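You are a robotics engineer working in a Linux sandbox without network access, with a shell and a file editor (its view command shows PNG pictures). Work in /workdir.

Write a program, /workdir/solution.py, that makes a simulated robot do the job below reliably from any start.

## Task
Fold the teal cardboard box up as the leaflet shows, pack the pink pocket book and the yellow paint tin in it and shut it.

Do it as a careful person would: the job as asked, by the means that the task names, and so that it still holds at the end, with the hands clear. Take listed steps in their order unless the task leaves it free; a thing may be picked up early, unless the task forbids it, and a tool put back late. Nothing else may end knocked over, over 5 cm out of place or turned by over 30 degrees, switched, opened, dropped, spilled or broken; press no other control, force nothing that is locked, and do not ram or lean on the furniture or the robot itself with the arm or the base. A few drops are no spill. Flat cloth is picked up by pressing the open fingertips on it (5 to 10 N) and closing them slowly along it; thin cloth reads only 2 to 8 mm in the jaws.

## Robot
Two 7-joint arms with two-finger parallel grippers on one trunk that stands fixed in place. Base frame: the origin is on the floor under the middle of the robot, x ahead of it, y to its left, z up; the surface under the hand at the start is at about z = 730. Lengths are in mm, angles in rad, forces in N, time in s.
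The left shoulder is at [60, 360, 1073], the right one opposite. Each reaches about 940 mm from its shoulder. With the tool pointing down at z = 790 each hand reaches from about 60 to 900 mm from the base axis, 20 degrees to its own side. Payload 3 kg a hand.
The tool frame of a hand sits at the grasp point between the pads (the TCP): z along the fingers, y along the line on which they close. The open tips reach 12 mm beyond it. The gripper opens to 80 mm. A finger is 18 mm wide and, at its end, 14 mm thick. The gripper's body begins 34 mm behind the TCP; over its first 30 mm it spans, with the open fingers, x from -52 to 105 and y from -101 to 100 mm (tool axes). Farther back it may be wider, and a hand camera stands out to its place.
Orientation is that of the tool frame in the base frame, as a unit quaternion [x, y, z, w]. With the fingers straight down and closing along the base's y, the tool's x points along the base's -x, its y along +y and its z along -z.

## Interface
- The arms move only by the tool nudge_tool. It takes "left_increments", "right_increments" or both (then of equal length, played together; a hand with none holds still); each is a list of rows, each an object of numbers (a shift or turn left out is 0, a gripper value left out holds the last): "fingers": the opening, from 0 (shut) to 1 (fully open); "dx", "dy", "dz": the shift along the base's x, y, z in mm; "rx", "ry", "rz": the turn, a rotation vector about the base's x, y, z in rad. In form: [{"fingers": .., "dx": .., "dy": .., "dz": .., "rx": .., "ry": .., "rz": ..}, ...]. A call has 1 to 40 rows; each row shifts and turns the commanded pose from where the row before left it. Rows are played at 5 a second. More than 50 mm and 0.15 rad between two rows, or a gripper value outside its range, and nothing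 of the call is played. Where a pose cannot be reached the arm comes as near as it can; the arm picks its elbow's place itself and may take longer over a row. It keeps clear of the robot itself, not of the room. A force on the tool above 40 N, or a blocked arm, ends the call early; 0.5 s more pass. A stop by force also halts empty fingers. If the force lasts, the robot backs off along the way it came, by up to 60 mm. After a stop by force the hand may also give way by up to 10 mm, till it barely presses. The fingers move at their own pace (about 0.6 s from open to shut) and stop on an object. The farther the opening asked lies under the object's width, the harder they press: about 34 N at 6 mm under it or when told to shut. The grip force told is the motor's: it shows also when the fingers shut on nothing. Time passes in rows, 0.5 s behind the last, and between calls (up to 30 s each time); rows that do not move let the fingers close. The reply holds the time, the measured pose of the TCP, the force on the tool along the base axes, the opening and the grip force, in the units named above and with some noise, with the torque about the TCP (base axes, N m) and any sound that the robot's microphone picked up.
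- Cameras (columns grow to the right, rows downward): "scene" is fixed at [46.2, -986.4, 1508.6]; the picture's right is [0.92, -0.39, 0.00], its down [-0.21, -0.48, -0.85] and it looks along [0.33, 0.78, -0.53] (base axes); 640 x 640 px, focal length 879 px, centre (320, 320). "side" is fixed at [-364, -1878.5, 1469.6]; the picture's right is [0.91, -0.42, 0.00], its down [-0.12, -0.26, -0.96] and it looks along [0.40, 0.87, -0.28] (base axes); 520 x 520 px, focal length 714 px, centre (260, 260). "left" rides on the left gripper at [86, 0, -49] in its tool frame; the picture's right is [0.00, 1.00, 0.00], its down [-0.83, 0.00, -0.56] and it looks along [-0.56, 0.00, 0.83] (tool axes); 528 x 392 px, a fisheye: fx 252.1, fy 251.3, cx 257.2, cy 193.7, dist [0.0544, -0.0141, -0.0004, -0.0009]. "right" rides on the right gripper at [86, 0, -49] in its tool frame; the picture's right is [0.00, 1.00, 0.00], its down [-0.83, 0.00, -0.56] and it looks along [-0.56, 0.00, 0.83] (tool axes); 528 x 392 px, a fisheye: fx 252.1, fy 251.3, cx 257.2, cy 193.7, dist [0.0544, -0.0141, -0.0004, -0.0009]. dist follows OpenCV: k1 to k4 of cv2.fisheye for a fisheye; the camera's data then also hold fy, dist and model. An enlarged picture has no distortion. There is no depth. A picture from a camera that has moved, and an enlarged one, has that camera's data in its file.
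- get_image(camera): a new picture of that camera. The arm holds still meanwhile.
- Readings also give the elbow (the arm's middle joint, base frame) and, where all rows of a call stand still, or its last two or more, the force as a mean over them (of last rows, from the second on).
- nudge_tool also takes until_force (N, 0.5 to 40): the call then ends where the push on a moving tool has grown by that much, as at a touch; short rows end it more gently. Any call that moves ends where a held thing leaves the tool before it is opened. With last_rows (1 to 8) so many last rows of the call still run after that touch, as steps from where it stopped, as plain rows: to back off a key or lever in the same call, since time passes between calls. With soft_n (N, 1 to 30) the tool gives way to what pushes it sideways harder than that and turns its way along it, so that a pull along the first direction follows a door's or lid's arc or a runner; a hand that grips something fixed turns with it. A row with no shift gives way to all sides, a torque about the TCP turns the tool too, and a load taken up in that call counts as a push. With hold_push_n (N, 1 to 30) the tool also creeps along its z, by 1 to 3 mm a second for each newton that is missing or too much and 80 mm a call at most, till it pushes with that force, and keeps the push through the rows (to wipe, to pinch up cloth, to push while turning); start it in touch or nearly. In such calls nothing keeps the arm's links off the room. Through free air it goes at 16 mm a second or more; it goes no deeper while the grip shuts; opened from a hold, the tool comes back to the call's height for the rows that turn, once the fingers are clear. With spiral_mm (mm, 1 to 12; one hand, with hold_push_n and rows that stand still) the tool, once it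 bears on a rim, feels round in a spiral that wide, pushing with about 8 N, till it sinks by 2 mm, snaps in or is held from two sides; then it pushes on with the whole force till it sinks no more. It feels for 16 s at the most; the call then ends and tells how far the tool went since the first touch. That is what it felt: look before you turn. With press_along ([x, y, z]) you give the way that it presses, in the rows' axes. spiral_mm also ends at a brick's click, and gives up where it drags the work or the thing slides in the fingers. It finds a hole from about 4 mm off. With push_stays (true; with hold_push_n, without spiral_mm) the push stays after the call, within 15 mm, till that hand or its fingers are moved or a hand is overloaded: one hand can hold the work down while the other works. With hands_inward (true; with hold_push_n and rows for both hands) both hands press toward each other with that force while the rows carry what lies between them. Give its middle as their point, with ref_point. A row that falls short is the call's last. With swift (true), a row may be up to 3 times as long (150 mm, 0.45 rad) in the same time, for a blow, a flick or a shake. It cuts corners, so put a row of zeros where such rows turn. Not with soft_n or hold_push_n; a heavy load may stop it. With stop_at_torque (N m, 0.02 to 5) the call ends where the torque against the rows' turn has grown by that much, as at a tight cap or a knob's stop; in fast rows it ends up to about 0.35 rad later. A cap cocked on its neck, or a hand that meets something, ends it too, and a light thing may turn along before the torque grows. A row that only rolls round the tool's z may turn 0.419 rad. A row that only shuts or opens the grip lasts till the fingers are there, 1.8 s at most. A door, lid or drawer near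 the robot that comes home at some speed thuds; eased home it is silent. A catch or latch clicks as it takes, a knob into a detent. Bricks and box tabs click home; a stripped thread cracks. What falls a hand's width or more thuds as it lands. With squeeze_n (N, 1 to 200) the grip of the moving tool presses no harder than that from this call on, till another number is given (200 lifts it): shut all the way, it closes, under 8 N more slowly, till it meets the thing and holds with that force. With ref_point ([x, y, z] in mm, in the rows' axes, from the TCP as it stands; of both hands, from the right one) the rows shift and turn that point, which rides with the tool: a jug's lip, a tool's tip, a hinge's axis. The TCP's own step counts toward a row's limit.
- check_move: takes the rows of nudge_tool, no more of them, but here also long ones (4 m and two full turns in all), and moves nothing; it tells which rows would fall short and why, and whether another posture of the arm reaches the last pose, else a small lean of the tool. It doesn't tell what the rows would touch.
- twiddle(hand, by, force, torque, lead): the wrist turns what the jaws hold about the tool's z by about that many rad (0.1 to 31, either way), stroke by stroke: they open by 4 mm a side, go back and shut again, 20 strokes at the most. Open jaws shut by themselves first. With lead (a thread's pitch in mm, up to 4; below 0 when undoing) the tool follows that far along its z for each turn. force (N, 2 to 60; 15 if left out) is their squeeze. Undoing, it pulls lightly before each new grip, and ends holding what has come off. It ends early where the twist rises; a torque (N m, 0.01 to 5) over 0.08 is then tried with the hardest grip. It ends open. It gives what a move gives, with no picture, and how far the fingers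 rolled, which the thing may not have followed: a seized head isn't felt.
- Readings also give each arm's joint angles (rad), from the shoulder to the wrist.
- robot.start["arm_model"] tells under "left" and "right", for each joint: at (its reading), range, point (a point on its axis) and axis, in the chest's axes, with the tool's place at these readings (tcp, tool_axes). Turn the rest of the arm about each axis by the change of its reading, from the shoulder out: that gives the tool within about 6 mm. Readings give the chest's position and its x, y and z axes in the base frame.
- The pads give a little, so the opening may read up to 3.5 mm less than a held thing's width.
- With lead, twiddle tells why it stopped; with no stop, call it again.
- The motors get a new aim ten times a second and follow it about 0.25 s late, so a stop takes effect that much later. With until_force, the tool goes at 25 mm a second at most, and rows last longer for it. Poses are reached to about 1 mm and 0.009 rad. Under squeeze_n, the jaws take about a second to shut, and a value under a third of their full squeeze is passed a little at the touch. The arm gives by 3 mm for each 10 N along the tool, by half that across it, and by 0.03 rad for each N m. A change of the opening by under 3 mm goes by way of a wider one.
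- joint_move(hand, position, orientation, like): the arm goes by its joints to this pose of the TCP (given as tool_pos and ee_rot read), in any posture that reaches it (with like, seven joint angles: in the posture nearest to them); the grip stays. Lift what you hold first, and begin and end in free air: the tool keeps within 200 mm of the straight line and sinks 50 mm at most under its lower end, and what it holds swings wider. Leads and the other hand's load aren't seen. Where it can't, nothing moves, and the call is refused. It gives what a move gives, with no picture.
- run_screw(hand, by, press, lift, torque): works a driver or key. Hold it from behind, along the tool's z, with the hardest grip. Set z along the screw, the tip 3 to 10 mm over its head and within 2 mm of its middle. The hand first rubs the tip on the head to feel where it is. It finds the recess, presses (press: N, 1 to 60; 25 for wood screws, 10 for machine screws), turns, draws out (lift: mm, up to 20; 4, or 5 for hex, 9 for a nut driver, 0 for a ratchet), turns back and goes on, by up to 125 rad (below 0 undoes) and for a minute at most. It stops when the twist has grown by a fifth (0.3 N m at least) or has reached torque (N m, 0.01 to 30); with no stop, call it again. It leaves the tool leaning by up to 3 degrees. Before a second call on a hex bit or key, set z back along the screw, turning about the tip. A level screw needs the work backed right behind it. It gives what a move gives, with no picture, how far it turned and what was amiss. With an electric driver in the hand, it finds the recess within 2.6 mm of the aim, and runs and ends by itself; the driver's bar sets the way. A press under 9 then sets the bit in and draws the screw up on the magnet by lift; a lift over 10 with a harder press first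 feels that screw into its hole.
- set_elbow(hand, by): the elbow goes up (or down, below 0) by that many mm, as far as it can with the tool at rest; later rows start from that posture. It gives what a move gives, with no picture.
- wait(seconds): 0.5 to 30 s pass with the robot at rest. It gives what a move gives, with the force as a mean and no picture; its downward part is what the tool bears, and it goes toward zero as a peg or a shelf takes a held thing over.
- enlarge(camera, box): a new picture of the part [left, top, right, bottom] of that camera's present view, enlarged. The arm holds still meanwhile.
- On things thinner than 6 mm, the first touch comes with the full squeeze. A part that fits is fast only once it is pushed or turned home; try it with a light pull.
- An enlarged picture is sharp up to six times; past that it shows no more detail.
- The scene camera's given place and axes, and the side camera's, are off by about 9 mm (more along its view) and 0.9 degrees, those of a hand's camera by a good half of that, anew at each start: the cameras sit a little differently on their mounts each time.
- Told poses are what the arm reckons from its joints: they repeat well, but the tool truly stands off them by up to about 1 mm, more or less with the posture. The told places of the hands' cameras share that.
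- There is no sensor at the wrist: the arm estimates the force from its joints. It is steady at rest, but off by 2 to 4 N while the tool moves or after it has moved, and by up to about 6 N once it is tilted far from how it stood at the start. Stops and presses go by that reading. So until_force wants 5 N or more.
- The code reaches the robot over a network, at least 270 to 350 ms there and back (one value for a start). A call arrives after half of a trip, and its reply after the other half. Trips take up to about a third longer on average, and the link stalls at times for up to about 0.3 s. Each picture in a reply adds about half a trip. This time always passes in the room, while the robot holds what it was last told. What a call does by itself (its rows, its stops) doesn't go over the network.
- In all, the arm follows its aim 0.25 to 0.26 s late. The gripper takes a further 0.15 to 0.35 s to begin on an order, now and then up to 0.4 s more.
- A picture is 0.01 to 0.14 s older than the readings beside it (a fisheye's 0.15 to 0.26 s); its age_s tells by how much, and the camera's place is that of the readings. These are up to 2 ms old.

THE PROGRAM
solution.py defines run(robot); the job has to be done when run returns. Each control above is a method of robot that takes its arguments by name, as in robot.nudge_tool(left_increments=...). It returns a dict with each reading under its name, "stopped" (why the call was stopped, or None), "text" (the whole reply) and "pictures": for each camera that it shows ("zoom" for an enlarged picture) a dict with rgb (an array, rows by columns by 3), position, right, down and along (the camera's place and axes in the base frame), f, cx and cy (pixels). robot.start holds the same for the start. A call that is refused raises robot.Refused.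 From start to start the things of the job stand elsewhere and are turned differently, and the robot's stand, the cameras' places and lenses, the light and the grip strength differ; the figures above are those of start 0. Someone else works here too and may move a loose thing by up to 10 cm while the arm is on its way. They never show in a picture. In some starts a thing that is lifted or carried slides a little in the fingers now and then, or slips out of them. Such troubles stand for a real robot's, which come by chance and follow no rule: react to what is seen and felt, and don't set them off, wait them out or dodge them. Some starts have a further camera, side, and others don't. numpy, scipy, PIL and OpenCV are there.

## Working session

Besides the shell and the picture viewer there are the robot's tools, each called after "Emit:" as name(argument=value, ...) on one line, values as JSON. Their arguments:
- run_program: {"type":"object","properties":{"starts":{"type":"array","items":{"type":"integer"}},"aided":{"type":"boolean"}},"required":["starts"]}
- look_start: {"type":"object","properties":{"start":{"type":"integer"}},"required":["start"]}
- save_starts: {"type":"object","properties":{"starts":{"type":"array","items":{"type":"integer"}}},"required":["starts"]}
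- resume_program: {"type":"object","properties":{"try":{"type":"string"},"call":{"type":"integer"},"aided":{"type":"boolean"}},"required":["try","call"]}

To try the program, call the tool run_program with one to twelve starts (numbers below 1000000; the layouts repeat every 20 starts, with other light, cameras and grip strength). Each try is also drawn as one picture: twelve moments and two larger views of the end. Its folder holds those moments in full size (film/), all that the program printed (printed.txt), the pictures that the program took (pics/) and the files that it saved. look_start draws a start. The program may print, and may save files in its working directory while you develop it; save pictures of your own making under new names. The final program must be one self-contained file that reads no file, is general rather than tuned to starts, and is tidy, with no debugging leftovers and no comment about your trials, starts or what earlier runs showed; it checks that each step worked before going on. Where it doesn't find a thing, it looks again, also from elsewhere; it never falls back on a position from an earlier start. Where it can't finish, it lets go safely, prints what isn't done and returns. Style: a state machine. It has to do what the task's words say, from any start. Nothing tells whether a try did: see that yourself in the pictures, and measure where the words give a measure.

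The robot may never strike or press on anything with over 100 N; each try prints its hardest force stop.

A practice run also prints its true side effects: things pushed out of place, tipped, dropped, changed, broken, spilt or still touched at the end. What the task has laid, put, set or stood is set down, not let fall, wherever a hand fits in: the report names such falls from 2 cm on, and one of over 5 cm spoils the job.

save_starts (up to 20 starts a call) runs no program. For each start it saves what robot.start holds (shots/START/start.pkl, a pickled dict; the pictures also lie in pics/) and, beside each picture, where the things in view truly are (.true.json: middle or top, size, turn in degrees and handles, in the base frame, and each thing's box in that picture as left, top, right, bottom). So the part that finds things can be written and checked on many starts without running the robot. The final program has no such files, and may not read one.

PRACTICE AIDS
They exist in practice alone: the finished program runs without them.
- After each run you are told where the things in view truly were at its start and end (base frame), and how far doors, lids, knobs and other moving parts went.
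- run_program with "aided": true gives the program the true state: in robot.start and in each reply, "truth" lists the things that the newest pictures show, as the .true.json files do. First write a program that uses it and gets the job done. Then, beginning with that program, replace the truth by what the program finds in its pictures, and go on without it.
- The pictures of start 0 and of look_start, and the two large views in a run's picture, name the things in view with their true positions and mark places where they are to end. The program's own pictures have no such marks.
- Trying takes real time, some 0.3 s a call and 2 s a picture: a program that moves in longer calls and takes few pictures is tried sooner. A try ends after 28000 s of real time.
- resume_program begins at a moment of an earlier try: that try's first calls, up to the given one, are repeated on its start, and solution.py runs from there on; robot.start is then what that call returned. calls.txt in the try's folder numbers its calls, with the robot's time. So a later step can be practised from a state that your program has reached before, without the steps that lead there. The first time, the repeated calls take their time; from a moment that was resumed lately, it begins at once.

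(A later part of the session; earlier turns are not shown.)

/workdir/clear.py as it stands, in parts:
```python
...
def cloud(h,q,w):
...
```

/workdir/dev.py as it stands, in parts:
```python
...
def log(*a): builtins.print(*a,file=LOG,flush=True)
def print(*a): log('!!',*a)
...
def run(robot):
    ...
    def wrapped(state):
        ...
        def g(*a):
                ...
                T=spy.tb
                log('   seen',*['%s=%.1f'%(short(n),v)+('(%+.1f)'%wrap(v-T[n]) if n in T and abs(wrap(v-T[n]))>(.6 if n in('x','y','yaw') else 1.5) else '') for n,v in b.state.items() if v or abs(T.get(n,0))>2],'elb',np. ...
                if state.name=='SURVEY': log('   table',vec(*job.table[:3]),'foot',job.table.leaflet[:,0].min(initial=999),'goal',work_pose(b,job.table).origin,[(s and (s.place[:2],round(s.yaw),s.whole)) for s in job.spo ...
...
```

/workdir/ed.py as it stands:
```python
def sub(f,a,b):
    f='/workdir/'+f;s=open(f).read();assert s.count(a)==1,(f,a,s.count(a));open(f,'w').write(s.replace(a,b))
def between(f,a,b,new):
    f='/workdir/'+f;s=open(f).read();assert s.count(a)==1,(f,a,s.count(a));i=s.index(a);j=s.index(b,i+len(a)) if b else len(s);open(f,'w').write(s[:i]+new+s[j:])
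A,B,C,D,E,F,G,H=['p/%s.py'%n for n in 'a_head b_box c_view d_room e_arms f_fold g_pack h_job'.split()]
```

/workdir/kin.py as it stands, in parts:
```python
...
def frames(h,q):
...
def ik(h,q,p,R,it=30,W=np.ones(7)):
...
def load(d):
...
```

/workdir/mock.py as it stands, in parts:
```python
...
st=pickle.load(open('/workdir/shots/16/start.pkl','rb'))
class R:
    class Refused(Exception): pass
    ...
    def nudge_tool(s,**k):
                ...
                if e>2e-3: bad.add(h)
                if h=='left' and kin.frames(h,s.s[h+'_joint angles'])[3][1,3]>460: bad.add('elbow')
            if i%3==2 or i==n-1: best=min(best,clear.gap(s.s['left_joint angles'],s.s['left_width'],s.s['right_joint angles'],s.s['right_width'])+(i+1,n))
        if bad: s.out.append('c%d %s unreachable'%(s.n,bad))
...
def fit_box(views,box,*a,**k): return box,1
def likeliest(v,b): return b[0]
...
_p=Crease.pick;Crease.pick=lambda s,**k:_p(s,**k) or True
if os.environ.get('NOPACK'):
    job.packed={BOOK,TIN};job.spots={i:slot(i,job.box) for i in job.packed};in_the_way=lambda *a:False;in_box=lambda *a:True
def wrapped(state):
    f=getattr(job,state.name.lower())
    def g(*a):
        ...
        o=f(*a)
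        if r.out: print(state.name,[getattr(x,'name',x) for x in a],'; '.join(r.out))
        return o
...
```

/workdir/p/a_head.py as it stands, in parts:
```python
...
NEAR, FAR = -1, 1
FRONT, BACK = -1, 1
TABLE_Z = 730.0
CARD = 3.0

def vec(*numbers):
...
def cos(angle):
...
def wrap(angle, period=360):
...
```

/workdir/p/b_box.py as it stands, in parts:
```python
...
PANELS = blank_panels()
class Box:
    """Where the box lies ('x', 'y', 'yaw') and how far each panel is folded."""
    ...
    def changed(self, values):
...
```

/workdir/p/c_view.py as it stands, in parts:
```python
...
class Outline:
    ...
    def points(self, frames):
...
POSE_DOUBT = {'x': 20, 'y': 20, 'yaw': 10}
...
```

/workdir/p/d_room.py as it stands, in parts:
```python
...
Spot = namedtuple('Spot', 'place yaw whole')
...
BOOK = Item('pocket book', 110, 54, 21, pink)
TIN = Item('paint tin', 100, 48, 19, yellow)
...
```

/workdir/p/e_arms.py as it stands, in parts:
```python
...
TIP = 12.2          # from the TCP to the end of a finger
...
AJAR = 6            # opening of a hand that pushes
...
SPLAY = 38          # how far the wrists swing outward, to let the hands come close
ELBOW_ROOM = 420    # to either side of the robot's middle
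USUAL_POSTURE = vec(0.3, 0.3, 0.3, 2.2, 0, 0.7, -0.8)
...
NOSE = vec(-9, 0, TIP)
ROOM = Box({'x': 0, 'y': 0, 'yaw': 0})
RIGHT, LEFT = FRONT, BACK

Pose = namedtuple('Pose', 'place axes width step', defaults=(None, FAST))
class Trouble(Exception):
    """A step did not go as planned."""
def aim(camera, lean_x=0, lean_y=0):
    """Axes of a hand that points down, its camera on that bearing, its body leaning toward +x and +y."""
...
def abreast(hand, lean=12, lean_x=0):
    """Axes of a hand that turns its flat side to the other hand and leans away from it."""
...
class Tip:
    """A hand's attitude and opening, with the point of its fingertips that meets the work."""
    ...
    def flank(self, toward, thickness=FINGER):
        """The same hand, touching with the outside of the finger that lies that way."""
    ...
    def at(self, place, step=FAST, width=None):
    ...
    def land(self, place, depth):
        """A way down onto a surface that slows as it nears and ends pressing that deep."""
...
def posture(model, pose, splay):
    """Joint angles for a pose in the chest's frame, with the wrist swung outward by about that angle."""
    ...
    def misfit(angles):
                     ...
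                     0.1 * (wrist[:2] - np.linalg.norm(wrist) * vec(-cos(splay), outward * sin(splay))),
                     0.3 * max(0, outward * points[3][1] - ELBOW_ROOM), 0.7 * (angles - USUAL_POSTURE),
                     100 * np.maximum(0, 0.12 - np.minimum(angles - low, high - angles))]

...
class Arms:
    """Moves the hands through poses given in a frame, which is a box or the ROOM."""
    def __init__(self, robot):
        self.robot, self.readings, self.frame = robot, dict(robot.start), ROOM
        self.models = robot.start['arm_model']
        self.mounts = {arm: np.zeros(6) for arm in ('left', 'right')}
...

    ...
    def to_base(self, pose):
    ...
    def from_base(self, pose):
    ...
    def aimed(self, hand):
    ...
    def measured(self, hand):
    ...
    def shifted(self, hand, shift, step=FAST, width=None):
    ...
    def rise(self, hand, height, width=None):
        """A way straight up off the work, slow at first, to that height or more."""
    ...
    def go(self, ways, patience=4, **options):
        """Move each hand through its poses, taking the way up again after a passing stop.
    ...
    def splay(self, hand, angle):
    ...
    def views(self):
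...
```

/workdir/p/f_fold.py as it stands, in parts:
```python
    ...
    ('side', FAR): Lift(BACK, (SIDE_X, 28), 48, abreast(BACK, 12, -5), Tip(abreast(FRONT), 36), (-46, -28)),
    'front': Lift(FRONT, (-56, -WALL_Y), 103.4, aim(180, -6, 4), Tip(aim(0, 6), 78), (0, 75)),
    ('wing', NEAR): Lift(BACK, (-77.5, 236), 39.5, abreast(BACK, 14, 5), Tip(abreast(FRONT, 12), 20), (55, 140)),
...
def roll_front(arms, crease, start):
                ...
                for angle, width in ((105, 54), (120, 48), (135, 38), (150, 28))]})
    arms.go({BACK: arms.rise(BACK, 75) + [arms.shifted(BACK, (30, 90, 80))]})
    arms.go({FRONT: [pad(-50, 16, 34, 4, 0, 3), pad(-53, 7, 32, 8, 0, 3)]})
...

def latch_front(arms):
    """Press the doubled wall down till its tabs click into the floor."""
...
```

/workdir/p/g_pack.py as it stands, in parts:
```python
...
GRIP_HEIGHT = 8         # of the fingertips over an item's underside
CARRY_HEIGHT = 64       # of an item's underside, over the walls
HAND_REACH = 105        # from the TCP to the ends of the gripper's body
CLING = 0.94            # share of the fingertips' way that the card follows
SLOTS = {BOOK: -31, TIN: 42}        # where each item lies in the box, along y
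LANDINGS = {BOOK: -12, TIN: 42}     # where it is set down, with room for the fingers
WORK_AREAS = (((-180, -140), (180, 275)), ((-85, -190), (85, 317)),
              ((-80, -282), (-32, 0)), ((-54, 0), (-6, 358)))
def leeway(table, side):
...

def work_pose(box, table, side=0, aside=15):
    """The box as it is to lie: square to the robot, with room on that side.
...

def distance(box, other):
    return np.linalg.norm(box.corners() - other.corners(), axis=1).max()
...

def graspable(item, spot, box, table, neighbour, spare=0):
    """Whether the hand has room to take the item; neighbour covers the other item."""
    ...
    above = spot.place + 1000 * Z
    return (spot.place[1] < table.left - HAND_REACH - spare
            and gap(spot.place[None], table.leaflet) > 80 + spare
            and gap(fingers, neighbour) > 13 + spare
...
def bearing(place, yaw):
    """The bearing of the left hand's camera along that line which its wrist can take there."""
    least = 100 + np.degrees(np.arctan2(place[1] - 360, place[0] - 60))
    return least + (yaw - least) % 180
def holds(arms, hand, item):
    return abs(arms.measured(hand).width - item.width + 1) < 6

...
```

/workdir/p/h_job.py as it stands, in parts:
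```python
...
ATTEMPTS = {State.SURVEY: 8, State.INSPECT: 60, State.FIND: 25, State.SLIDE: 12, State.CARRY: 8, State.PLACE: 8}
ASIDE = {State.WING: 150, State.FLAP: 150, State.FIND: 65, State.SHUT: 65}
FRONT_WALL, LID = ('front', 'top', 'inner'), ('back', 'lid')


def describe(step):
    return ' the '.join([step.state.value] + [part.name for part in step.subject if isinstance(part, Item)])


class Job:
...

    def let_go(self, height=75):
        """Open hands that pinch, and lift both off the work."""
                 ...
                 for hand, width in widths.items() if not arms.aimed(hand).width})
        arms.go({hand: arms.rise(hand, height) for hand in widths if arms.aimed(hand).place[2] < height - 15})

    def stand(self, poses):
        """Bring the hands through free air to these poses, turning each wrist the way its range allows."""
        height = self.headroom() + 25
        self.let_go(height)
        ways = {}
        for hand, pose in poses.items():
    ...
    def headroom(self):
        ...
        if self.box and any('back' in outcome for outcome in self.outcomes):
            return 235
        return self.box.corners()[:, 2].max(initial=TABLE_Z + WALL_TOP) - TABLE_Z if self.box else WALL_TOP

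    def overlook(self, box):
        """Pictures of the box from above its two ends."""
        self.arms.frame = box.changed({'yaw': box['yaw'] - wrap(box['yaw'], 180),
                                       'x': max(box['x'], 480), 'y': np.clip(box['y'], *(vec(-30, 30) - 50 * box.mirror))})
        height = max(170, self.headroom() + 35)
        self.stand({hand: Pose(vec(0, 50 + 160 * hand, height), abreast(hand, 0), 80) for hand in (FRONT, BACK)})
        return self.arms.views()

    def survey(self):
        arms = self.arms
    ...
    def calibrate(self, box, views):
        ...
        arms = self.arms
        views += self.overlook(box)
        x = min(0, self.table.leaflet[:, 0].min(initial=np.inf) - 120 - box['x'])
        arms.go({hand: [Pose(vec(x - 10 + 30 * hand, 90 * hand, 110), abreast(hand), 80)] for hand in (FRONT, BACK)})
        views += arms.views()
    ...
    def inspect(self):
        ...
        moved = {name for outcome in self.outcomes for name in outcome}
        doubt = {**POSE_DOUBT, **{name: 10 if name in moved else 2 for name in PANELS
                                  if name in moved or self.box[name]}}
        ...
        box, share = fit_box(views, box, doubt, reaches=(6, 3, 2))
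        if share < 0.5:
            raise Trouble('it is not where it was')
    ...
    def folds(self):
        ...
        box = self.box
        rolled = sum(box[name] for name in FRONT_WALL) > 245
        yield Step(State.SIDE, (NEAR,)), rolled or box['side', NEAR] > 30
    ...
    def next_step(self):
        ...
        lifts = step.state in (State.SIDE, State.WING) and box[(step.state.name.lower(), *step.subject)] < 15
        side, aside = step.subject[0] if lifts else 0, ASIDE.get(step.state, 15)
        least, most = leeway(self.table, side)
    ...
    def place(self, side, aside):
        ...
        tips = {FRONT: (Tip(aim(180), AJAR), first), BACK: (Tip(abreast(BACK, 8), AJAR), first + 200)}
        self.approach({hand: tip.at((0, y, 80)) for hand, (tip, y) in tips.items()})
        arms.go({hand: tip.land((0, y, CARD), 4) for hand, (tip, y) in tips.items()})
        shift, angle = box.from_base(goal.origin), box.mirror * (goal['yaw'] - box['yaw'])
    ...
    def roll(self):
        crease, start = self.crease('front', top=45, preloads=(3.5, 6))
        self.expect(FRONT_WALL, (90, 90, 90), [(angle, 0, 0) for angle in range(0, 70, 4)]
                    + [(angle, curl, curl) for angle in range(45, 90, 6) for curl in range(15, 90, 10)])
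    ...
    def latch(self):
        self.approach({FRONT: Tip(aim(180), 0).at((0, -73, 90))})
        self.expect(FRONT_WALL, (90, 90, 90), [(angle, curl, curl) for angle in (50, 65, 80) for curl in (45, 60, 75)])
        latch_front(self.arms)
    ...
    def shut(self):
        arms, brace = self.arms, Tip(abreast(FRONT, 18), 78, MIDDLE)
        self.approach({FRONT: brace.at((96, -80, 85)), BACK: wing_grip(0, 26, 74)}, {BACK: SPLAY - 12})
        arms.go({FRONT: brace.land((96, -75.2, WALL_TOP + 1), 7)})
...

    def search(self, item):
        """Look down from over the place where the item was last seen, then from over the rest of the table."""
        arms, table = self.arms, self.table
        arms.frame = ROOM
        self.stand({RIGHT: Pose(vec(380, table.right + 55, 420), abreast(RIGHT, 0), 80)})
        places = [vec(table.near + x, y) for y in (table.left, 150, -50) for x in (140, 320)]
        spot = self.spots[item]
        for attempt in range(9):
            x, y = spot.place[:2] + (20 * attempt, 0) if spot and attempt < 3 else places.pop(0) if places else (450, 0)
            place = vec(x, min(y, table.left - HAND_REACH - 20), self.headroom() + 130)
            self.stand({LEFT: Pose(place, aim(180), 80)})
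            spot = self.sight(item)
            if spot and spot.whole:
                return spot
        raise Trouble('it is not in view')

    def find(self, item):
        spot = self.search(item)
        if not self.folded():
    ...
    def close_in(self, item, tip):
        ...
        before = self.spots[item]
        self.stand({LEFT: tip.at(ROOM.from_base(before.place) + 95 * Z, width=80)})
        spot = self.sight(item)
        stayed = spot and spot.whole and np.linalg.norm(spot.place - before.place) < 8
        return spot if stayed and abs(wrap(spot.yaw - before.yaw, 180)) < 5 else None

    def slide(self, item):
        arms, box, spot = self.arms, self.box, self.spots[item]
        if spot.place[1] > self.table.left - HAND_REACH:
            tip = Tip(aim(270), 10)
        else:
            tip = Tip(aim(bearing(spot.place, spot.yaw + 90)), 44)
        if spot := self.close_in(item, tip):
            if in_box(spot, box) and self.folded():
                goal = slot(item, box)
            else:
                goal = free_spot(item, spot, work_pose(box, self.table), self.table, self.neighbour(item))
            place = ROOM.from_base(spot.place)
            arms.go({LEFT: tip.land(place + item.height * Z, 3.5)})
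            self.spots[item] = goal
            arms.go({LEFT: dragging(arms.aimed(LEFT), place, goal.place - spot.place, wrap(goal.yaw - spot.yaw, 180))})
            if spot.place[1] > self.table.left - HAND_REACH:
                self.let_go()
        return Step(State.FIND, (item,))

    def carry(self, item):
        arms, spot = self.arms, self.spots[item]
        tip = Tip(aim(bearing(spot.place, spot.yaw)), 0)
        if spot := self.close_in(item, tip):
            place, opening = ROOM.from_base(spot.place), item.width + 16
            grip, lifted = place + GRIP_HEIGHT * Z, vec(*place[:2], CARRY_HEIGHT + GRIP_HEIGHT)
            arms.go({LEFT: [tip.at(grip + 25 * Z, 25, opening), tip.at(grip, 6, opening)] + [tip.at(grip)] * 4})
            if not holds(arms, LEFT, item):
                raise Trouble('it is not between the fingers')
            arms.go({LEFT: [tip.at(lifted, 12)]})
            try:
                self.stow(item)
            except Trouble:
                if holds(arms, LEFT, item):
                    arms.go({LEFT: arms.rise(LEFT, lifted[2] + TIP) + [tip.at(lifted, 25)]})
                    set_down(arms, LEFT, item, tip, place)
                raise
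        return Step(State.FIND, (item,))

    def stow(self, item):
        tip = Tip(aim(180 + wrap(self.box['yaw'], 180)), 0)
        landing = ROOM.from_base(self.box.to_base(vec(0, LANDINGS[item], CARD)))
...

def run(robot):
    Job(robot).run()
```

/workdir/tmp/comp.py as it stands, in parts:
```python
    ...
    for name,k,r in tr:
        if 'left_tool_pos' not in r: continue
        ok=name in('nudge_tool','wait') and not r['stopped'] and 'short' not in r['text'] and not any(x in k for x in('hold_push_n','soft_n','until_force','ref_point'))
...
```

```bash
cd /workdir && python3 - <<'EOF'
import kin,clear,numpy as np
for n,k,r in kin.load('runs/069_start0'):
    if 'leant' in r['text']:
        c,nm=clear.cloud('left',r['left_joint angles'],80);i=(c[:,1]+c[:,3]).argmax();print(r['n'],nm[i],c[i,:3]+[0,c[i,3],0],r['left_elbow'],r['left_tool_pos'])
from ed import *
sub(H,"FRONT_WALL, LID = ('front', 'top', 'inner'), ('back', 'lid')\n","""FRONT_WALL, LID = ('front', 'top', 'inner'), ('back', 'lid')
ROLLED = {'front': 89.5, 'top': 88, 'inner': 91, ('side', NEAR): 89, ('side', FAR): 89,
          ('ear', NEAR, FRONT): 89.5, ('ear', FAR, FRONT): 89.5}
UNROLLED = [dict(zip(FRONT_WALL, (angle, curl, curl))) for angle in range(0, 61, 4) for curl in (0, 20, 40, 55)
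            if angle > 36 or not curl]
""")
between(H,"        doubt = {**POSE_DOUBT,","        if share < 0.5:",'''
        def fit(box, reaches):
            loose = [name for name in PANELS if not (box['front'] > 80 and name in ROLLED)]
            doubt = {name: 10 if name in moved else 2 for name in loose if name in moved or box[name]}
            return fit_box(views, box, {**POSE_DOUBT, **doubt}, reaches=reaches)

        box = fit(self.box.changed(self.outcomes[0]), (18, 10, 5))[0]
        box, share = fit(likeliest(views, [box] + [box.changed(outcome) for outcome in self.outcomes]), (6, 3, 2))
''')
sub(H,"rolled = sum(box[name] for name in FRONT_WALL) > 245","rolled = box['front'] > 80")
between(H,"        self.expect(FRONT_WALL, (90, 90, 90), [(angle, 0, 0)","    def latch",'''        self.outcomes = [ROLLED] + UNROLLED
        roll_front(self.arms, crease, max(14, self.box['front']))

''')
sub(H,"        crease, start = self.crease('front',","        crease, _ = self.crease('front',")
between(H,"        self.expect(FRONT_WALL, (90, 90, 90), [(angle, curl","        latch_front","        self.outcomes = [ROLLED] + UNROLLED\n")
between(H,"    def search(self, item):","    def find(",'''    def search(self, item):
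        """Look down from over the place where the item was last seen, then from over the rest of the table."""
        arms, table, spot = self.arms, self.table, self.spots[item]
        if arms.frame is not ROOM:
            arms.frame = ROOM
            arms.splay(LEFT, -5)
            self.stand({RIGHT: Pose(vec(380, table.right + 55, 420), abreast(RIGHT, 0), 80)})
        places = [(table.near + x, y) for x in (150, 330) for y in (table.left, 150, -50)]
        for attempt in range(9):
            x, y = spot.place[:2] + (20 * (attempt % 3), 0) if spot else places[attempt % len(places)]
            place = vec(max(x, 440), min(y + 60, table.left - 170), self.headroom() + 100)
            self.stand({LEFT: Pose(place, SIDEWAYS, 80)})
            spot = self.sight(item)
            if spot and spot.whole:
                return spot
        raise Trouble('it is not in view')

''')
sub(H,"ROOM.from_base(before.place) + 95 * Z","ROOM.from_base(before.place) + 66 * Z")
sub(H,"np.linalg.norm(spot.place - before.place) < 8","np.linalg.norm(spot.place - before.place) < 12")
sub(H,"abs(wrap(spot.yaw - before.yaw, 180)) < 5","abs(wrap(spot.yaw - before.yaw, 180)) < 8")
between(H,"    def slide(self, item):","def run(robot)",'''    def slide(self, item):
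        arms, box, spot = self.arms, self.box, self.spots[item]
        tip = Tip(aim(270, np.interp(reach(spot.place), (220, 310), (20, 0))), AJAR + 36 * cos(spot.yaw) ** 4)
        if spot := self.close_in(item, tip):
            if in_box(spot, box) and self.folded():
                goal = slot(item, box)
            else:
                goal = free_spot(item, spot, work_pose(box, self.table), self.table, self.neighbour(item))
            place, angle = ROOM.from_base(spot.place), np.clip(wrap(goal.yaw - spot.yaw, 180), -90, 20)
            arms.go({LEFT: tip.land(place + item.height * Z, 3.5)})
            self.spots[item] = goal
            arms.go({LEFT: dragging(arms.aimed(LEFT), place, (goal.place - spot.place) / CLING, angle)})
        return Step(State.FIND, (item,))

    def carry(self, item):
        arms, spot = self.arms, self.spots[item]
        camera = bearing(spot.place, spot.yaw)
        if spot := self.close_in(item, Tip(aim(camera), 0)):
            tip = Tip(aim(camera + wrap(spot.yaw - camera, 180)), 0)
            place, opening = ROOM.from_base(spot.place), item.width + 16
            grip, lifted = place + GRIP_HEIGHT * Z, vec(*place[:2], CARRY_HEIGHT + GRIP_HEIGHT)
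            arms.go({LEFT: [tip.at(grip + 25 * Z, 8, opening), tip.at(grip, 6, opening)] + [tip.at(grip)] * 4})
            if not holds(arms, LEFT, item):
                raise Trouble('it is not between the fingers')
            try:
                arms.go({LEFT: [tip.at(lifted, 12)]})
                self.stow(item)
            except Trouble:
                if holds(arms, LEFT, item):
                    arms.go({LEFT: arms.rise(LEFT, lifted[2] + TIP) + [tip.at(lifted, 25)]})
                    set_down(arms, LEFT, item, tip, place)
                raise
        return Step(State.FIND, (item,))

    def stow(self, item):
        """Set the held item down in the box, and push it on to its place if the fingers had no room there."""
        arms, box = self.arms, self.box
        tip = Tip(aim(180 + wrap(box['yaw'], 180)), 0)

        def inside(y, height=0):
            return ROOM.from_base(box.to_base(vec(0, y, CARD + height)))

        if holds(arms, LEFT, item):
            arms.go({LEFT: [tip.at(inside(LANDINGS[item], CARRY_HEIGHT + GRIP_HEIGHT - CARD), 25)]})
        if not holds(arms, LEFT, item):
            raise Trouble('it slipped out of the fingers')
        self.confirm()
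        set_down(arms, LEFT, item, tip, inside(LANDINGS[item]))
        self.spots[item] = slot(item, box)
        if LANDINGS[item] != SLOTS[item]:
            tip, behind = Tip(tip.axes, AJAR).flank(-box.axes[:, 1]), LANDINGS[item] + item.width / 2 + 8
            arms.go({LEFT: [tip.at(inside(behind, 50), 10), tip.at(inside(behind, GRIP_HEIGHT), 8),
                            tip.at(inside(SLOTS[item] + item.width / 2, GRIP_HEIGHT), 3),
                            tip.at(inside(behind, GRIP_HEIGHT), 10)]})


''')
sub(G,"SLOTS = {BOOK: -31, TIN: 42}","SLOTS = {BOOK: -31, TIN: 42}")
sub(G,"CARRY_HEIGHT = 64 ","CARRY_HEIGHT = 62 ")
sub(G,"WORK_AREAS =","SIDEWAYS = aim(270)\nWORK_AREAS =")
sub(G,"def graspable(",'''def reach(place):
    """How far a place lies from under the left shoulder."""
    return np.linalg.norm(place[:2] - SHOULDER)


def graspable(''')
sub(G,"    return (spot.place[1] < table.left - HAND_REACH - spare\n","    return (spot.place[1] < table.left - HAND_REACH - spare and reach(spot.place) > 305 + spare\n")
sub(G,"np.arctan2(place[1] - 360, place[0] - 60)","np.arctan2(*(place[:2] - SHOULDER)[::-1])")
sub(G,"CLING =","SHOULDER = vec(60, 360)\nCLING =")
sub(G,"    return abs(arms.measured(hand).width - item.width + 1) < 6","    return not arms.aimed(hand).width and abs(arms.measured(hand).width - item.width + 1) < 6")
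sub('mock.py',"if h=='left' and kin.frames(h,s.s[h+'_joint angles'])[3][1,3]>460: bad.add('elbow')","if h=='left' and (i%3==2 or i==n-1) and clear.cloud(h,s.s[h+'_joint angles'],80)[0][:,1::2].sum(1).max()>WALL: bad.add('elbow')")
sub('mock.py',"class R:","WALL=float(os.environ.get('WALL',545))\nclass R:")
sub('mock.py',"if os.environ.get('NOPACK'):","""if os.environ.get('LAY'):
    import json;T={}
    for f in glob.glob('/workdir/shots/%s/pics/*.true.json'%os.environ['LAY']):
        d=json.load(open(f));T.update({t['name']:t for t in (d if isinstance(d,list) else d.get('things',d))})
    job.spots={i:Spot(vec(*T[n]['centre'][:2],730),T[n]['yaw'],True) for i,n in((BOOK,'pink pocket book'),(TIN,'yellow paint tin'))}
    b=T['teal cardboard box'];job.box=Box({'x':b['centre'][0],'y':b['centre'][1],'yaw':b['yaw']})
if os.environ.get('NOPACK'):""")
EOF
python3 - <<'EOF'
import sys;sys.path.insert(0,'/workdir')
import glob,re
for d in sorted(glob.glob('/workdir/runs/064*')): print(d[-8:],open(d+'/printed.txt').read()[:0],end=' ')
EOF
ls tmp | head -50 | tr '\n' ' '
```

```text
246 elbow [ 140.59  542.25 1371.03] [128.1, 426.0, 1386.0] [447.6, 247.3, 901.7]
247 elbow [ 129.07  543.74 1373.3 ] [118.2, 426.1, 1388.0] [441.9, 258.7, 902.5]
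252 elbow [ 129.21  542.66 1373.71] [116.9, 426.0, 1388.1] [442.0, 257.0, 903.5]
253 elbow [ 118.21  541.   1376.7 ] [107.0, 424.0, 1389.9] [436.2, 268.7, 903.4]
258 elbow [ 114.59  539.36 1378.02] [104.0, 422.1, 1390.9] [436.2, 271.9, 904.1]
259 elbow [  98.65  538.91 1380.62] [91.1, 420.0, 1392.2] [428.2, 290.0, 904.2]
264 elbow [  92.68  550.75 1376.48] [87.1, 431.9, 1389.9] [425.7, 298.3, 904.2]
265 elbow [  89.86  539.04 1381.54] [84.1, 421.0, 1392.9] [424.3, 302.1, 903.8]
269 elbow [ 100.92  547.35 1376.93] [73.1, 437.1, 1390.1] [422.9, 186.7, 1067.8]
270 elbow [ 101.75  553.27 1374.26] [73.1, 441.9, 1389.1] [422.2, 187.6, 1072.6]
271 elbow [ 111.26  553.21 1372.82] [83.0, 442.9, 1387.9] [426.5, 186.5, 1061.0]
272 elbow [ 163.89  405.52 1388.05] [136.9, 291.9, 1382.9] [479.1, 161.1, 899.2]
276 elbow [ 107.74  550.89 1374.41] [98.9, 433.0, 1389.1] [431.9, 281.9, 904.2]
277 elbow [ 104.01  539.29 1379.75] [95.1, 421.1, 1391.9] [429.6, 286.0, 902.5]
4_start0  4_start1  _start10  _start11  4_start2  4_start3  4_start4  4_start5  4_start6  4_start7  4_start8  4_start9  a.png b.png comp.py g1.py geo.py m0.png m1.txt m12.png m18.png m2.txt m6.png ov.py p1.py rect.png rect.py rect0.png sil.py summ.py t1.py t2.py t3.py t4.py t5.py t6.py t7.py top.py 
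```

```bash
cd /workdir && sed -i 's/ELBOW_ROOM = 420/ELBOW_ROOM = 395/' p/e_arms.py && sed -i 's/HAND_REACH = 105 /HAND_REACH = 115 /' p/g_pack.py && cat > ml.py <<'EOF'
import sys,os,re,subprocess
from concurrent.futures import ThreadPoolExecutor as T
NF={0:(237,600),1:(290,675),2:(380,750),3:(270,636),4:(380,750),5:(360,730),6:(260,624),7:(192,660),8:(320,700),9:(400,780),10:(265,624),11:(320,680),12:(240,572),13:(426,801),14:(222,561),15:(300,700),16:(333,687),17:(420,790),18:(235,600),19:(420,800)}
def f(s):
    t=subprocess.run(['python3','/workdir/mock.py','%d/%d'%NF[s],'1','0'],env={**os.environ,'LAY':str(s),'WALL':os.environ.get('WALL','528'),'OMP_NUM_THREADS':'1'},capture_output=True,text=True);o=[]
    for l in (t.stdout+t.stderr).split('\n'):
        if 'Error' in l or 'Not done' in l or 'File' in l or 'Could' in l: o.append(l)
        m=re.match(r'([A-Z]+) \[(.*?)\] (.*)',l)
        if m:
            g=[int(x) for x in re.findall(r' (-?\d+) \w+/',m[3])]
            o.append(m[1][:4]+''.join('-+'[x[0]!='-'] for x in m[2].split(', ') if x in('1','-1'))+(':%d'%min(g) if g else '')+('E' if 'elbow' in l else '')+('U' if re.search("'(left|right)'|bad",l) else ''))
    return '%d %s'%(s,' '.join(o))
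for r in T(2).map(f,list(map(int,sys.argv[1:])) or range(20)): print(r[:300])
EOF
time python3 ml.py
```

```text
0 SHUTE INSPE
1 ROLLE INSPE INSPE
2 SHUTE
3 SHUTE INSPE
4 WING+E INSPE INSPE
5 ROLLE WING+E INSPE INSPE
6 ROLLE INSPE INSPE
7 ROLLE INSPE PLAC-E INSPE
8 ROLLE INSPE WING+E INSPE FLAPE INSPE
9 SHUTE
10 ROLLE INSPE
11 ROLLE INSPE WING+E INSPE INSPE
12 ROLLEU INSPE INSPE
13 WING-E WING+E INSPE INSPE
14 ROLLEU INSPE FLAPE INSPE
15 SHUTE
16 ROLLE INSPE PLAC-E INSPE WING+E INSPE FLAPE INSPE
17 WING-E WING+E INSPE
18 ROLLE INSPE INSPE
19 SHUTE
real	0m45.920s
user	1m16.253s
sys	0m14.379s
```

```bash
cd /workdir && cat > elb.py <<'EOF'
"""per step of a run: the left arm's farthest y, and the least gap between the arms (at the ends of calls)"""
import kin,clear,numpy as np,sys,re,glob
for d in sorted(glob.glob('/workdir/runs/%s*'%sys.argv[1])):
    S=[(int(m[1]),m[2][:4]+''.join('-+'[x[0]!='-'] for x in re.findall(r'-?\b1\b',m[3]))) for m in re.finditer(r'^== (\d+) t=\d+ (\w+)(.*)',open(d+'/log.txt').read(),re.M)];o={}
    for n,k,r in kin.load(d):
        if 'left_width' not in r or n=='get_image': continue
        s=[x for x in S if x[0]<r['n']][-1];c=clear.cloud('left',r['left_joint angles'],80)[0][:,1::2].sum(1).max();g=clear.gap(r['left_joint angles'],r['left_width'],r['right_joint angles'],r['right_width'])
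        a=o.get(s,(0,99));o[s]=max(a[0],c),min(a[1],99 if {g[1],g[2]}<={'body','block'} else g[0])
    print(d[-11:],*['%d%s:%s%s'%(*s,'y%.0f'%y if y>510 else '','g%.0f'%g if g<8 else '') for s,(y,g) in o.items() if y>510 or g<8])
EOF
python3 elb.py 069; sed -i "s/.max()>WALL: bad.add('elbow')/.max()>WALL: bad.add('elbow');s.ymax=max(getattr(s,'ymax',0),clear.cloud(h,s.s[h+'_joint angles'],80)[0][:,1::2].sum(1).max())/; s/        if r.out: print(/        if getattr(r,'ymax',0): r.out.append('Y%.0f'%r.ymax);r.ymax=0\n        if r.out: print(/" mock.py; sed -i "s/('E' if 'elbow' in l else '')/''.join(re.findall(r'Y\\\\d+',l)).lower()/" ml.py; python3 ml.py 0 2 7 12 13 14 16 19
```

```text
/069_start0 162INSP:y548 240INSP:y518 244FIND:y544 250FIND:y543 256FIND:y539 262FIND:y551 268SURV:y553 270INSP:y553 274FIND:y551
069_start16 129ROLL:y548 150INSP:y548 155ROLL:y549 173INSP:y549
0 SHUTy565 INSPy592
2 SHUTy533
7 ROLLy560 INSPy554 PLAC-y529 INSPy535
12 ROLLy549U INSPy544 INSPy584
13 WING-y547 WING+y558 INSPy557 INSPy532
14 ROLLy546U INSPy542 FLAPy546 INSPy593
16 ROLLy543 INSPy540 PLAC-y533 INSPy532 WING+y542 INSPy542 FLAPy528 INSPy566
19 SHUTy528
```

```bash
cd /workdir && python3 - <<'EOF'
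from ed import *
between(H,"    def overlook(self, box):","    def survey",'''    def overlook(self, box):
        """Pictures of the box from above its two ends."""
        self.arms.frame = ROOM
        place = vec(max(box['x'], 490), 150, max(170, self.headroom() + 35))
        self.stand({hand: Pose(place * (1, hand, 1), abreast(hand, 0), 80) for hand in (RIGHT, LEFT)})
        return self.arms.views()

''')
sub(H,"        views += self.overlook(box)\n","        views += self.overlook(box)\n        arms.frame = box.changed({'yaw': box['yaw'] - wrap(box['yaw'], 180)})\n")
sub(H,"            return 235","            return 175")
sub(F,"arms.shifted(BACK, (30, 90, 80))","arms.shifted(BACK, (120, 30, 70))")
between(G,"def work_pose(","def distance",'''def work_pose(box, table, side=0, aside=None):
    """The box as it is to lie: square to the robot, with room on that side, and that far toward the FRONT hand."""
    least, most = leeway(table, NEAR)[0], leeway(table, FAR)[1]
    x = min(np.clip(470, least + 12, least + 90), max(most - 12, (least + most) / 2))
    x = np.clip(x, *(vec(*leeway(table, side)) + (5, -5)))
    y = -box.mirror * (aside or np.interp(x, (390, 470), (15, 35))) - 12
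    return box.changed({'x': x, 'y': y, 'yaw': box['yaw'] - wrap(box['yaw'], 180)})


''')
sub(H,"ASIDE.get(step.state, 15)","ASIDE.get(step.state)")
sub(H,"{State.WING: 150, State.FLAP: 150, State.FIND: 65, State.SHUT: 65}","{State.WING: 150, State.FLAP: 150, State.FIND: 48, State.SHUT: 48}")
sub(G,"((-85, -190), (85, 317))","((-90, -220), (90, 317))")
EOF
sed -i "s/'WALL','528'/'WALL','520'/" ml.py; python3 ml.py
```

```text
0 INSPy549 SHUTy541
1 PLAC-y526 INSPy551 INSPy521
2 SHUTy543
3 INSPy544 INSP:-20 SHUTy549
4 INSPy523
5 INSPy521 INSPy525 INSP:-5
6 INSPy545 INSP:-13
7 INSPy549
8 PLAC-y520 INSPy545 INSPy525
9 SHUTy539
10 INSPy546 CARRy521
11 INSPy545 INSPy524
12 ROLL:-55U INSPU FLAPy527 INSPy594 INSP:-23
13 PLAC-y534 INSPy523 SLIDy520
14 ROLLU FLAPy546 INSPy602 INSP:-16
15 EAR+-y520 INSPy530 SHUTy556
16 PLAC-y531 INSPy553 INSPy526 INSP:-1
17 PLAC-y522 INSPy522
18 INSPy567 SLIDy521
19 SHUTy536
```

```bash
cd /workdir && cat > tmp/ikfit.py <<'EOF'
import sys;sys.path.insert(0,'/workdir')
import kin,numpy as np
from scipy.spatial.transform import Rotation as Rot
D=[]
for d in('069_start0','069_start16'):
    last=None
    for n,k,r in kin.load('/workdir/runs/'+d):
        if n=='nudge_tool' and last and not r['stopped']:
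            for h in('left','right'):
                if h+'_increments' in k: D.append((d[-2:],r['n'],h,np.array(last[h+'_joint angles']),k[h+'_increments'],np.array(r[h+'_joint angles'])))
        if 'left_width' in r and n!='get_image': last=r
E=[]
for d,n,h,q,rows,q1 in D:
    T=kin.frames(h,q)[-1];p,R=T[:3,3],T[:3,:3];q0=q
    for w in rows:
        p=p+[w[a] for a in('dx','dy','dz')];R=Rot.from_rotvec([w[a] for a in('rx','ry','rz')]).as_matrix()@R
        q,e=kin.ik(h,q,p,R)
    sg=1 if h=='left' else -1;y=[sg*kin.frames(h,x)[3][1,3] for x in(q0,q,q1)]
    E.append((abs(y[1]-y[2]),d,n,h[0],len(rows),*np.round(y)))
E.sort(reverse=True)
for e in E[:14]: print(*e[1:])
print(np.percentile([e[0] for e in E],[50,75,90]),np.mean([e[7]-e[6] for e in E]))
EOF
python3 tmp/ikfit.py
```

```text
t0 251 r 8 369.0 460.0 243.0
t0 275 r 8 370.0 435.0 241.0
t0 263 r 8 365.0 358.0 243.0
t0 257 r 8 363.0 296.0 242.0
t0 248 r 8 241.0 416.0 369.0
t0 228 r 23 327.0 311.0 349.0
t0 278 r 8 242.0 398.0 367.0
t0 260 r 8 243.0 393.0 365.0
t0 266 r 8 243.0 392.0 366.0
t0 254 r 8 244.0 386.0 363.0
t0 126 l 6 277.0 373.0 357.0
t0 95 l 6 272.0 356.0 341.0
t0 126 r 6 338.0 388.0 399.0
t0 217 l 7 300.0 372.0 382.0
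[1.33 3.21 5.46] -1.747945205479452
```

```bash
cd /workdir && python3 - <<'EOF'
from ed import *
sub(H,"        height = self.headroom() + 25\n        self.let_go(height)\n","        self.let_go()\n")
sub(H,"def let_go(self, height=75)","def let_go(self, height=80)")
sub(H,"< height - 15})","< height - 8})")
sub(E,"ELBOW_ROOM = 395","ELBOW_ROOM = 385")
sub(H,"for hand, (tip, y) in tips.items()})\n        arms.go({hand: tip.land","for hand, (tip, y) in tips.items()}, {BACK: SPLAY - 15})\n        arms.go({hand: tip.land")
sub(H,"{FRONT: Tip(aim(180), 0).at((0, -73, 90))})","{FRONT: Tip(aim(180), 0).at((0, -73, 90))}, {FRONT: SPLAY - 15})")
sub(H,"BACK: wing_grip(0, 26, 74)}","BACK: hover}")
sub(H,"        self.approach({FRONT: brace.at(","        hover = wing_grip(0, 26, 74) if self.box['back'] < 15 else Pose(vec(34, 290, 210), abreast(BACK, 0), 30)\n        self.approach({FRONT: brace.at(")
sub('mock.py',"        if r.out: print(state.name,","        nm='I'+r.prev if state.name=='INSPECT' else state.name;r.prev=state.name\n        if r.out: print(nm,")
sub('mock.py',"r=R();","r=R();r.prev='';")
EOF
python3 ml.py
```

```text
0 IROLy550 SHUTy541
1 IFLAy555 IFIN:-22
2 SHUTy543
3 IROLy544 SHUTy549
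4 IFLAy521 IFIN:0
5 IFLAy532
6 IFLAy553
7 IFLAy555 IFIN:-19
8 IFLAy551 IFIN:-29
9 SHUTy539
10 IFLAy553 CARRy521 IFIN:-32
11 IFLAy553 IFIN:-31
12 ROLL:-55U IROLU FLAPy527 IFLAy599 IFIN:-23
13 SLIDy520
14 ROLLU FLAPy546 IFLAy607 IFIN:-17
15 EAR+-y521 IROLy534 SHUTy556
16 IFLAy551 IFIN:-1
17 
18 IFLAy573 SLIDy521
19 SHUTy536
```

```bash
cd /workdir && python3 - <<'EOF'
from ed import *
sub(F,"(-56, -WALL_Y), 103.4, aim(180, -6, 4), Tip(aim(0, 6), 78), (0, 75))","(-42, -WALL_Y), 103.4, aim(180, -6, 4), Tip(aim(0, 6), 78), (14, 75))")
sub(H,"        self.stand({hand: Pose(place * (1, hand, 1), abreast(hand, 0), 80) for hand in (RIGHT, LEFT)})\n","""        poses = {hand: Pose(place * (1, hand, 1), abreast(hand, 0), 80) for hand in (RIGHT, LEFT)}
        if self.arms.aimed(RIGHT).place[2] > self.arms.aimed(LEFT).place[2] + 150:
            self.stand({LEFT: poses[LEFT]})
        self.stand(poses)
""")
sub(E,"outward * points[3][1] - ELBOW_ROOM)","outward * points[3][1] - ELBOW_ROOM[outward])")
sub(E,"ELBOW_ROOM = 385    # to either side of the robot's middle","ELBOW_ROOM = {LEFT: 390, RIGHT: 450}    # from the robot's middle")
sub(E,"ROOM = Box({'x': 0, 'y': 0, 'yaw': 0})\nRIGHT, LEFT = FRONT, BACK\n","ROOM = Box({'x': 0, 'y': 0, 'yaw': 0})\n")
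sub(A,"FRONT, BACK = -1, 1\n","FRONT, BACK = -1, 1\nRIGHT, LEFT = -1, 1\n")
EOF
cat > opt.py <<'EOF'
"""for one layout: per step, margins against the splays of the two arms -> tmp/opt_N.pkl"""
import sys,os
LAY=int(sys.argv[1]);ONLY=sys.argv[2] if len(sys.argv)>2 else None
exec(open('/workdir/ml.py').read().split('def f')[0].split('\n')[2])
os.environ['LAY']=str(LAY);os.environ['NOPACK']='1';sys.argv=['','%d/%d'%NF[LAY],'1','-999']
src=open('/workdir/mock.py').read();exec(src[:src.index('def wrapped')])
from scipy.spatial.distance import cdist as cd
PATH=[];STEPS=[]
def nudge(**k):
    s=r;n=max(len(k.get(h+'_increments',[])) for h in('left','right'))
    for i in range(n):
        for h in('left','right'):
            if h+'_increments' not in k: continue
            w=k[h+'_increments'][i];s.s[h+'_tool_pos']=np.array(s.s[h+'_tool_pos'])+[w[a] for a in('dx','dy','dz')]
            s.s[h+'_ee_rot']=(Rot.from_rotvec([w[a] for a in('rx','ry','rz')])*Rot.from_quat(s.s[h+'_ee_rot'])).as_quat();s.s[h+'_width']=80*w['fingers'] or s.shut
        if not PATH or i==n-1 or max(np.linalg.norm(np.subtract(s.s[h+'_tool_pos'],PATH[-1][h+'_tool_pos']))+150*np.linalg.norm(np.subtract(s.s[h+'_ee_rot'],PATH[-1][h+'_ee_rot'])) for h in('left','right'))>22: PATH.append(dict(s.s))
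    return dict(s.s)
r.nudge_tool=nudge;Arms.splay=lambda *a:None
def wrapped(state):
    f=getattr(job,state.name.lower())
    def g(*a):
        global PATH
        if state.name not in('INSPECT','SURVEY'): PATH=[dict(r.s)];STEPS.append((state.name+(''.join('-+'[x>0] for x in a[:1]) if state.name=='EAR' else ''),PATH))
        if state.name=='LATCH': job.arms.clicks=2
        return f(*a)
    setattr(job,state.name.lower(),g)
for state in State:
    if state is not State.DONE: wrapped(state)
import io,contextlib
with contextlib.redirect_stdout(io.StringIO()): job.run()
def pose(s,h): return np.array(s[h+'_tool_pos']),Rot.from_quat(s[h+'_ee_rot']).as_matrix()
K=np.array([n in('fore','bulge','l6','wrist','pilot') for n in clear.cloud('left',np.zeros(7),0)[1]])
GR=[14,22,30,38,46,54];OUT=[]
def track(h,t,P):
    p,R=pose(P[0],h);q=posture(st['arm_model'][h],Pose(p-1073*Z,R),t);C=[];e=0;m=9
    for s in P:
        q,e2=kin.ik(h,q,*pose(s,h),it=10)
        if e2>1e-3: q,e2=kin.ik(h,q,*pose(s,h),W=1.*(np.minimum(q-kin.LO,kin.HI-q)>1e-3),it=15)
        e=max(e,e2);m=min(m,np.minimum(q-kin.LO,kin.HI-q).min());C.append(clear.cloud(h,q,s[h+'_width'])[0])
    c=np.concatenate(C)
    room=535-(c[:,1]+c[:,3]).max() if h=='left' else (c[:,1]-c[:,3])[c[:,0]+c[:,3]*.5>near+200].min(initial=0)+345
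    return C,room,-1 if e>2e-3 else m
def gp(a,b): return min((cd(a[K,:3],b[:,:3])-a[K,3:]-b[:,3]).min(),(cd(a[~K,:3],b[K,:3])-a[~K,3:]-b[K,3]).min())
for name,P in STEPS:
    if ONLY and name not in ONLY.split(','): continue
    L=[track('left',g,P) for g in GR];Rr=[track('right',g,P) for g in GR]
    OUT.append((name,np.array([[min(map(gp,l[0],x[0])) for x in Rr] for l in L]),*[np.array([x[i] for x in S]) for S in(L,Rr) for i in(1,2)]))
pickle.dump(OUT,open('/workdir/tmp/opt_%d.pkl'%LAY,'wb'))
EOF
cat > opts.py <<'EOF'
import pickle,numpy as np,sys
for tag,S in(('lid left',(14,12,6,16,13)),('lid right',(0,3,2,19))):
    D={}
    for s in S:
        for n,*v in pickle.load(open('/workdir/tmp/opt_%d.pkl'%s,'rb')): D.setdefault(n,[]).append(v)
    print('##',tag);GR=[14,22,30,38,46,54]
    for n,V in D.items():
        g,lr,lm,rr,rm=[np.min([v[i] for v in V],0) for i in range(5)]
        sc=np.minimum(g,np.minimum(np.minimum(lr,200*lm+5)[:,None],np.minimum(rr,200*rm+5)[None]))
        o=np.dstack(np.unravel_index(np.argsort(-sc.ravel(),kind='stable'),sc.shape))[0][:6]
        i,j=o[0];print('%-6s'%n,*['%d/%d:%.0f'%(GR[i],GR[j],sc[i,j]) for i,j in o],' best: gap %.0f wall %.0f shelf %.0f lim %.2f %.2f'%(g[i,j],lr[i],rr[j],lm[i],rm[j]))
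EOF
time (echo 14 12 6 16 13 0 3 2 19 | tr ' ' '\n' | OMP_NUM_THREADS=1 xargs -P2 -n1 python3 opt.py); python3 opts.py
```

```text
## lid left
PLACE  30/54:14 30/46:14 30/38:14 30/30:14 38/22:9 38/30:9  best: gap 14 wall 53 shelf 75 lim 0.09 0.25
SIDE   38/30:20 46/30:20 54/30:20 38/38:20 46/38:20 54/38:20  best: gap 20 wall 48 shelf 87 lim 0.53 0.10
EAR+   30/38:52 38/30:45 38/38:45 30/30:29 46/30:26 46/38:26  best: gap 52 wall 87 shelf 53 lim 0.40 0.34
EAR-   30/38:5 38/38:5 22/38:-13 14/38:-93 14/14:-195 14/22:-195  best: gap 17 wall 86 shelf 85 lim 0.06 0.00
ROLL   22/22:5 30/22:5 30/54:5 38/14:5 38/22:5 38/54:5  best: gap 8 wall 114 shelf 56 lim 0.45 0.00
LATCH  30/14:62 14/54:61 22/54:61 30/54:61 14/46:60 22/46:60  best: gap 62 wall 88 shelf 87 lim 0.57 0.28
WING   38/30:19 38/38:19 38/46:19 46/30:17 46/38:17 46/46:17  best: gap 28 wall 43 shelf 87 lim 0.07 0.54
FLAP   54/14:-70 54/22:-70 54/30:-70 54/38:-70 54/46:-70 54/54:-70  best: gap -24 wall -70 shelf 87 lim 0.00 0.46
SHUT   30/38:9 30/46:-2 30/54:-18 30/30:-30 30/14:-45 30/22:-46  best: gap 30 wall 46 shelf 15 lim 0.02 0.11
## lid right
PLACE  30/30:35 38/30:35 22/38:31 30/38:31 38/38:31 46/30:21  best: gap 41 wall 84 shelf 40 lim 0.37 0.15
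SIDE   22/38:12 30/38:12 38/38:12 46/38:12 54/38:12 30/30:6  best: gap 16 wall 114 shelf 12 lim 0.25 0.56
EAR+   38/30:34 30/30:32 38/22:13 46/22:9 46/30:9 54/22:9  best: gap 52 wall 34 shelf 87 lim 0.48 0.45
EAR-   30/30:20 30/54:20 30/46:19 30/38:15 54/30:15 54/38:15  best: gap 48 wall 87 shelf 87 lim 0.08 0.08
ROLL   38/30:8 38/22:8 22/30:8 22/22:8 30/22:5 30/30:5  best: gap 8 wall 8 shelf 87 lim 0.11 0.49
LATCH  22/38:86 30/22:85 30/30:85 30/38:85 14/46:84 22/46:84  best: gap 98 wall 112 shelf 87 lim 0.41 0.57
WING   30/54:20 38/54:20 46/54:20 54/54:20 30/38:16 38/38:16  best: gap 28 wall 87 shelf 73 lim 0.57 0.08
FLAP   38/22:13 46/22:13 54/22:13 30/22:13 46/30:13 54/30:13  best: gap 13 wall 53 shelf 73 lim 0.53 0.14
SHUT   30/54:-11 30/38:-11 30/30:-11 38/14:-14 38/22:-14 38/30:-14  best: gap -11 wall 42 shelf 17 lim 0.23 0.09
real	1m10.609s
user	2m9.079s
sys	0m0.529s
```

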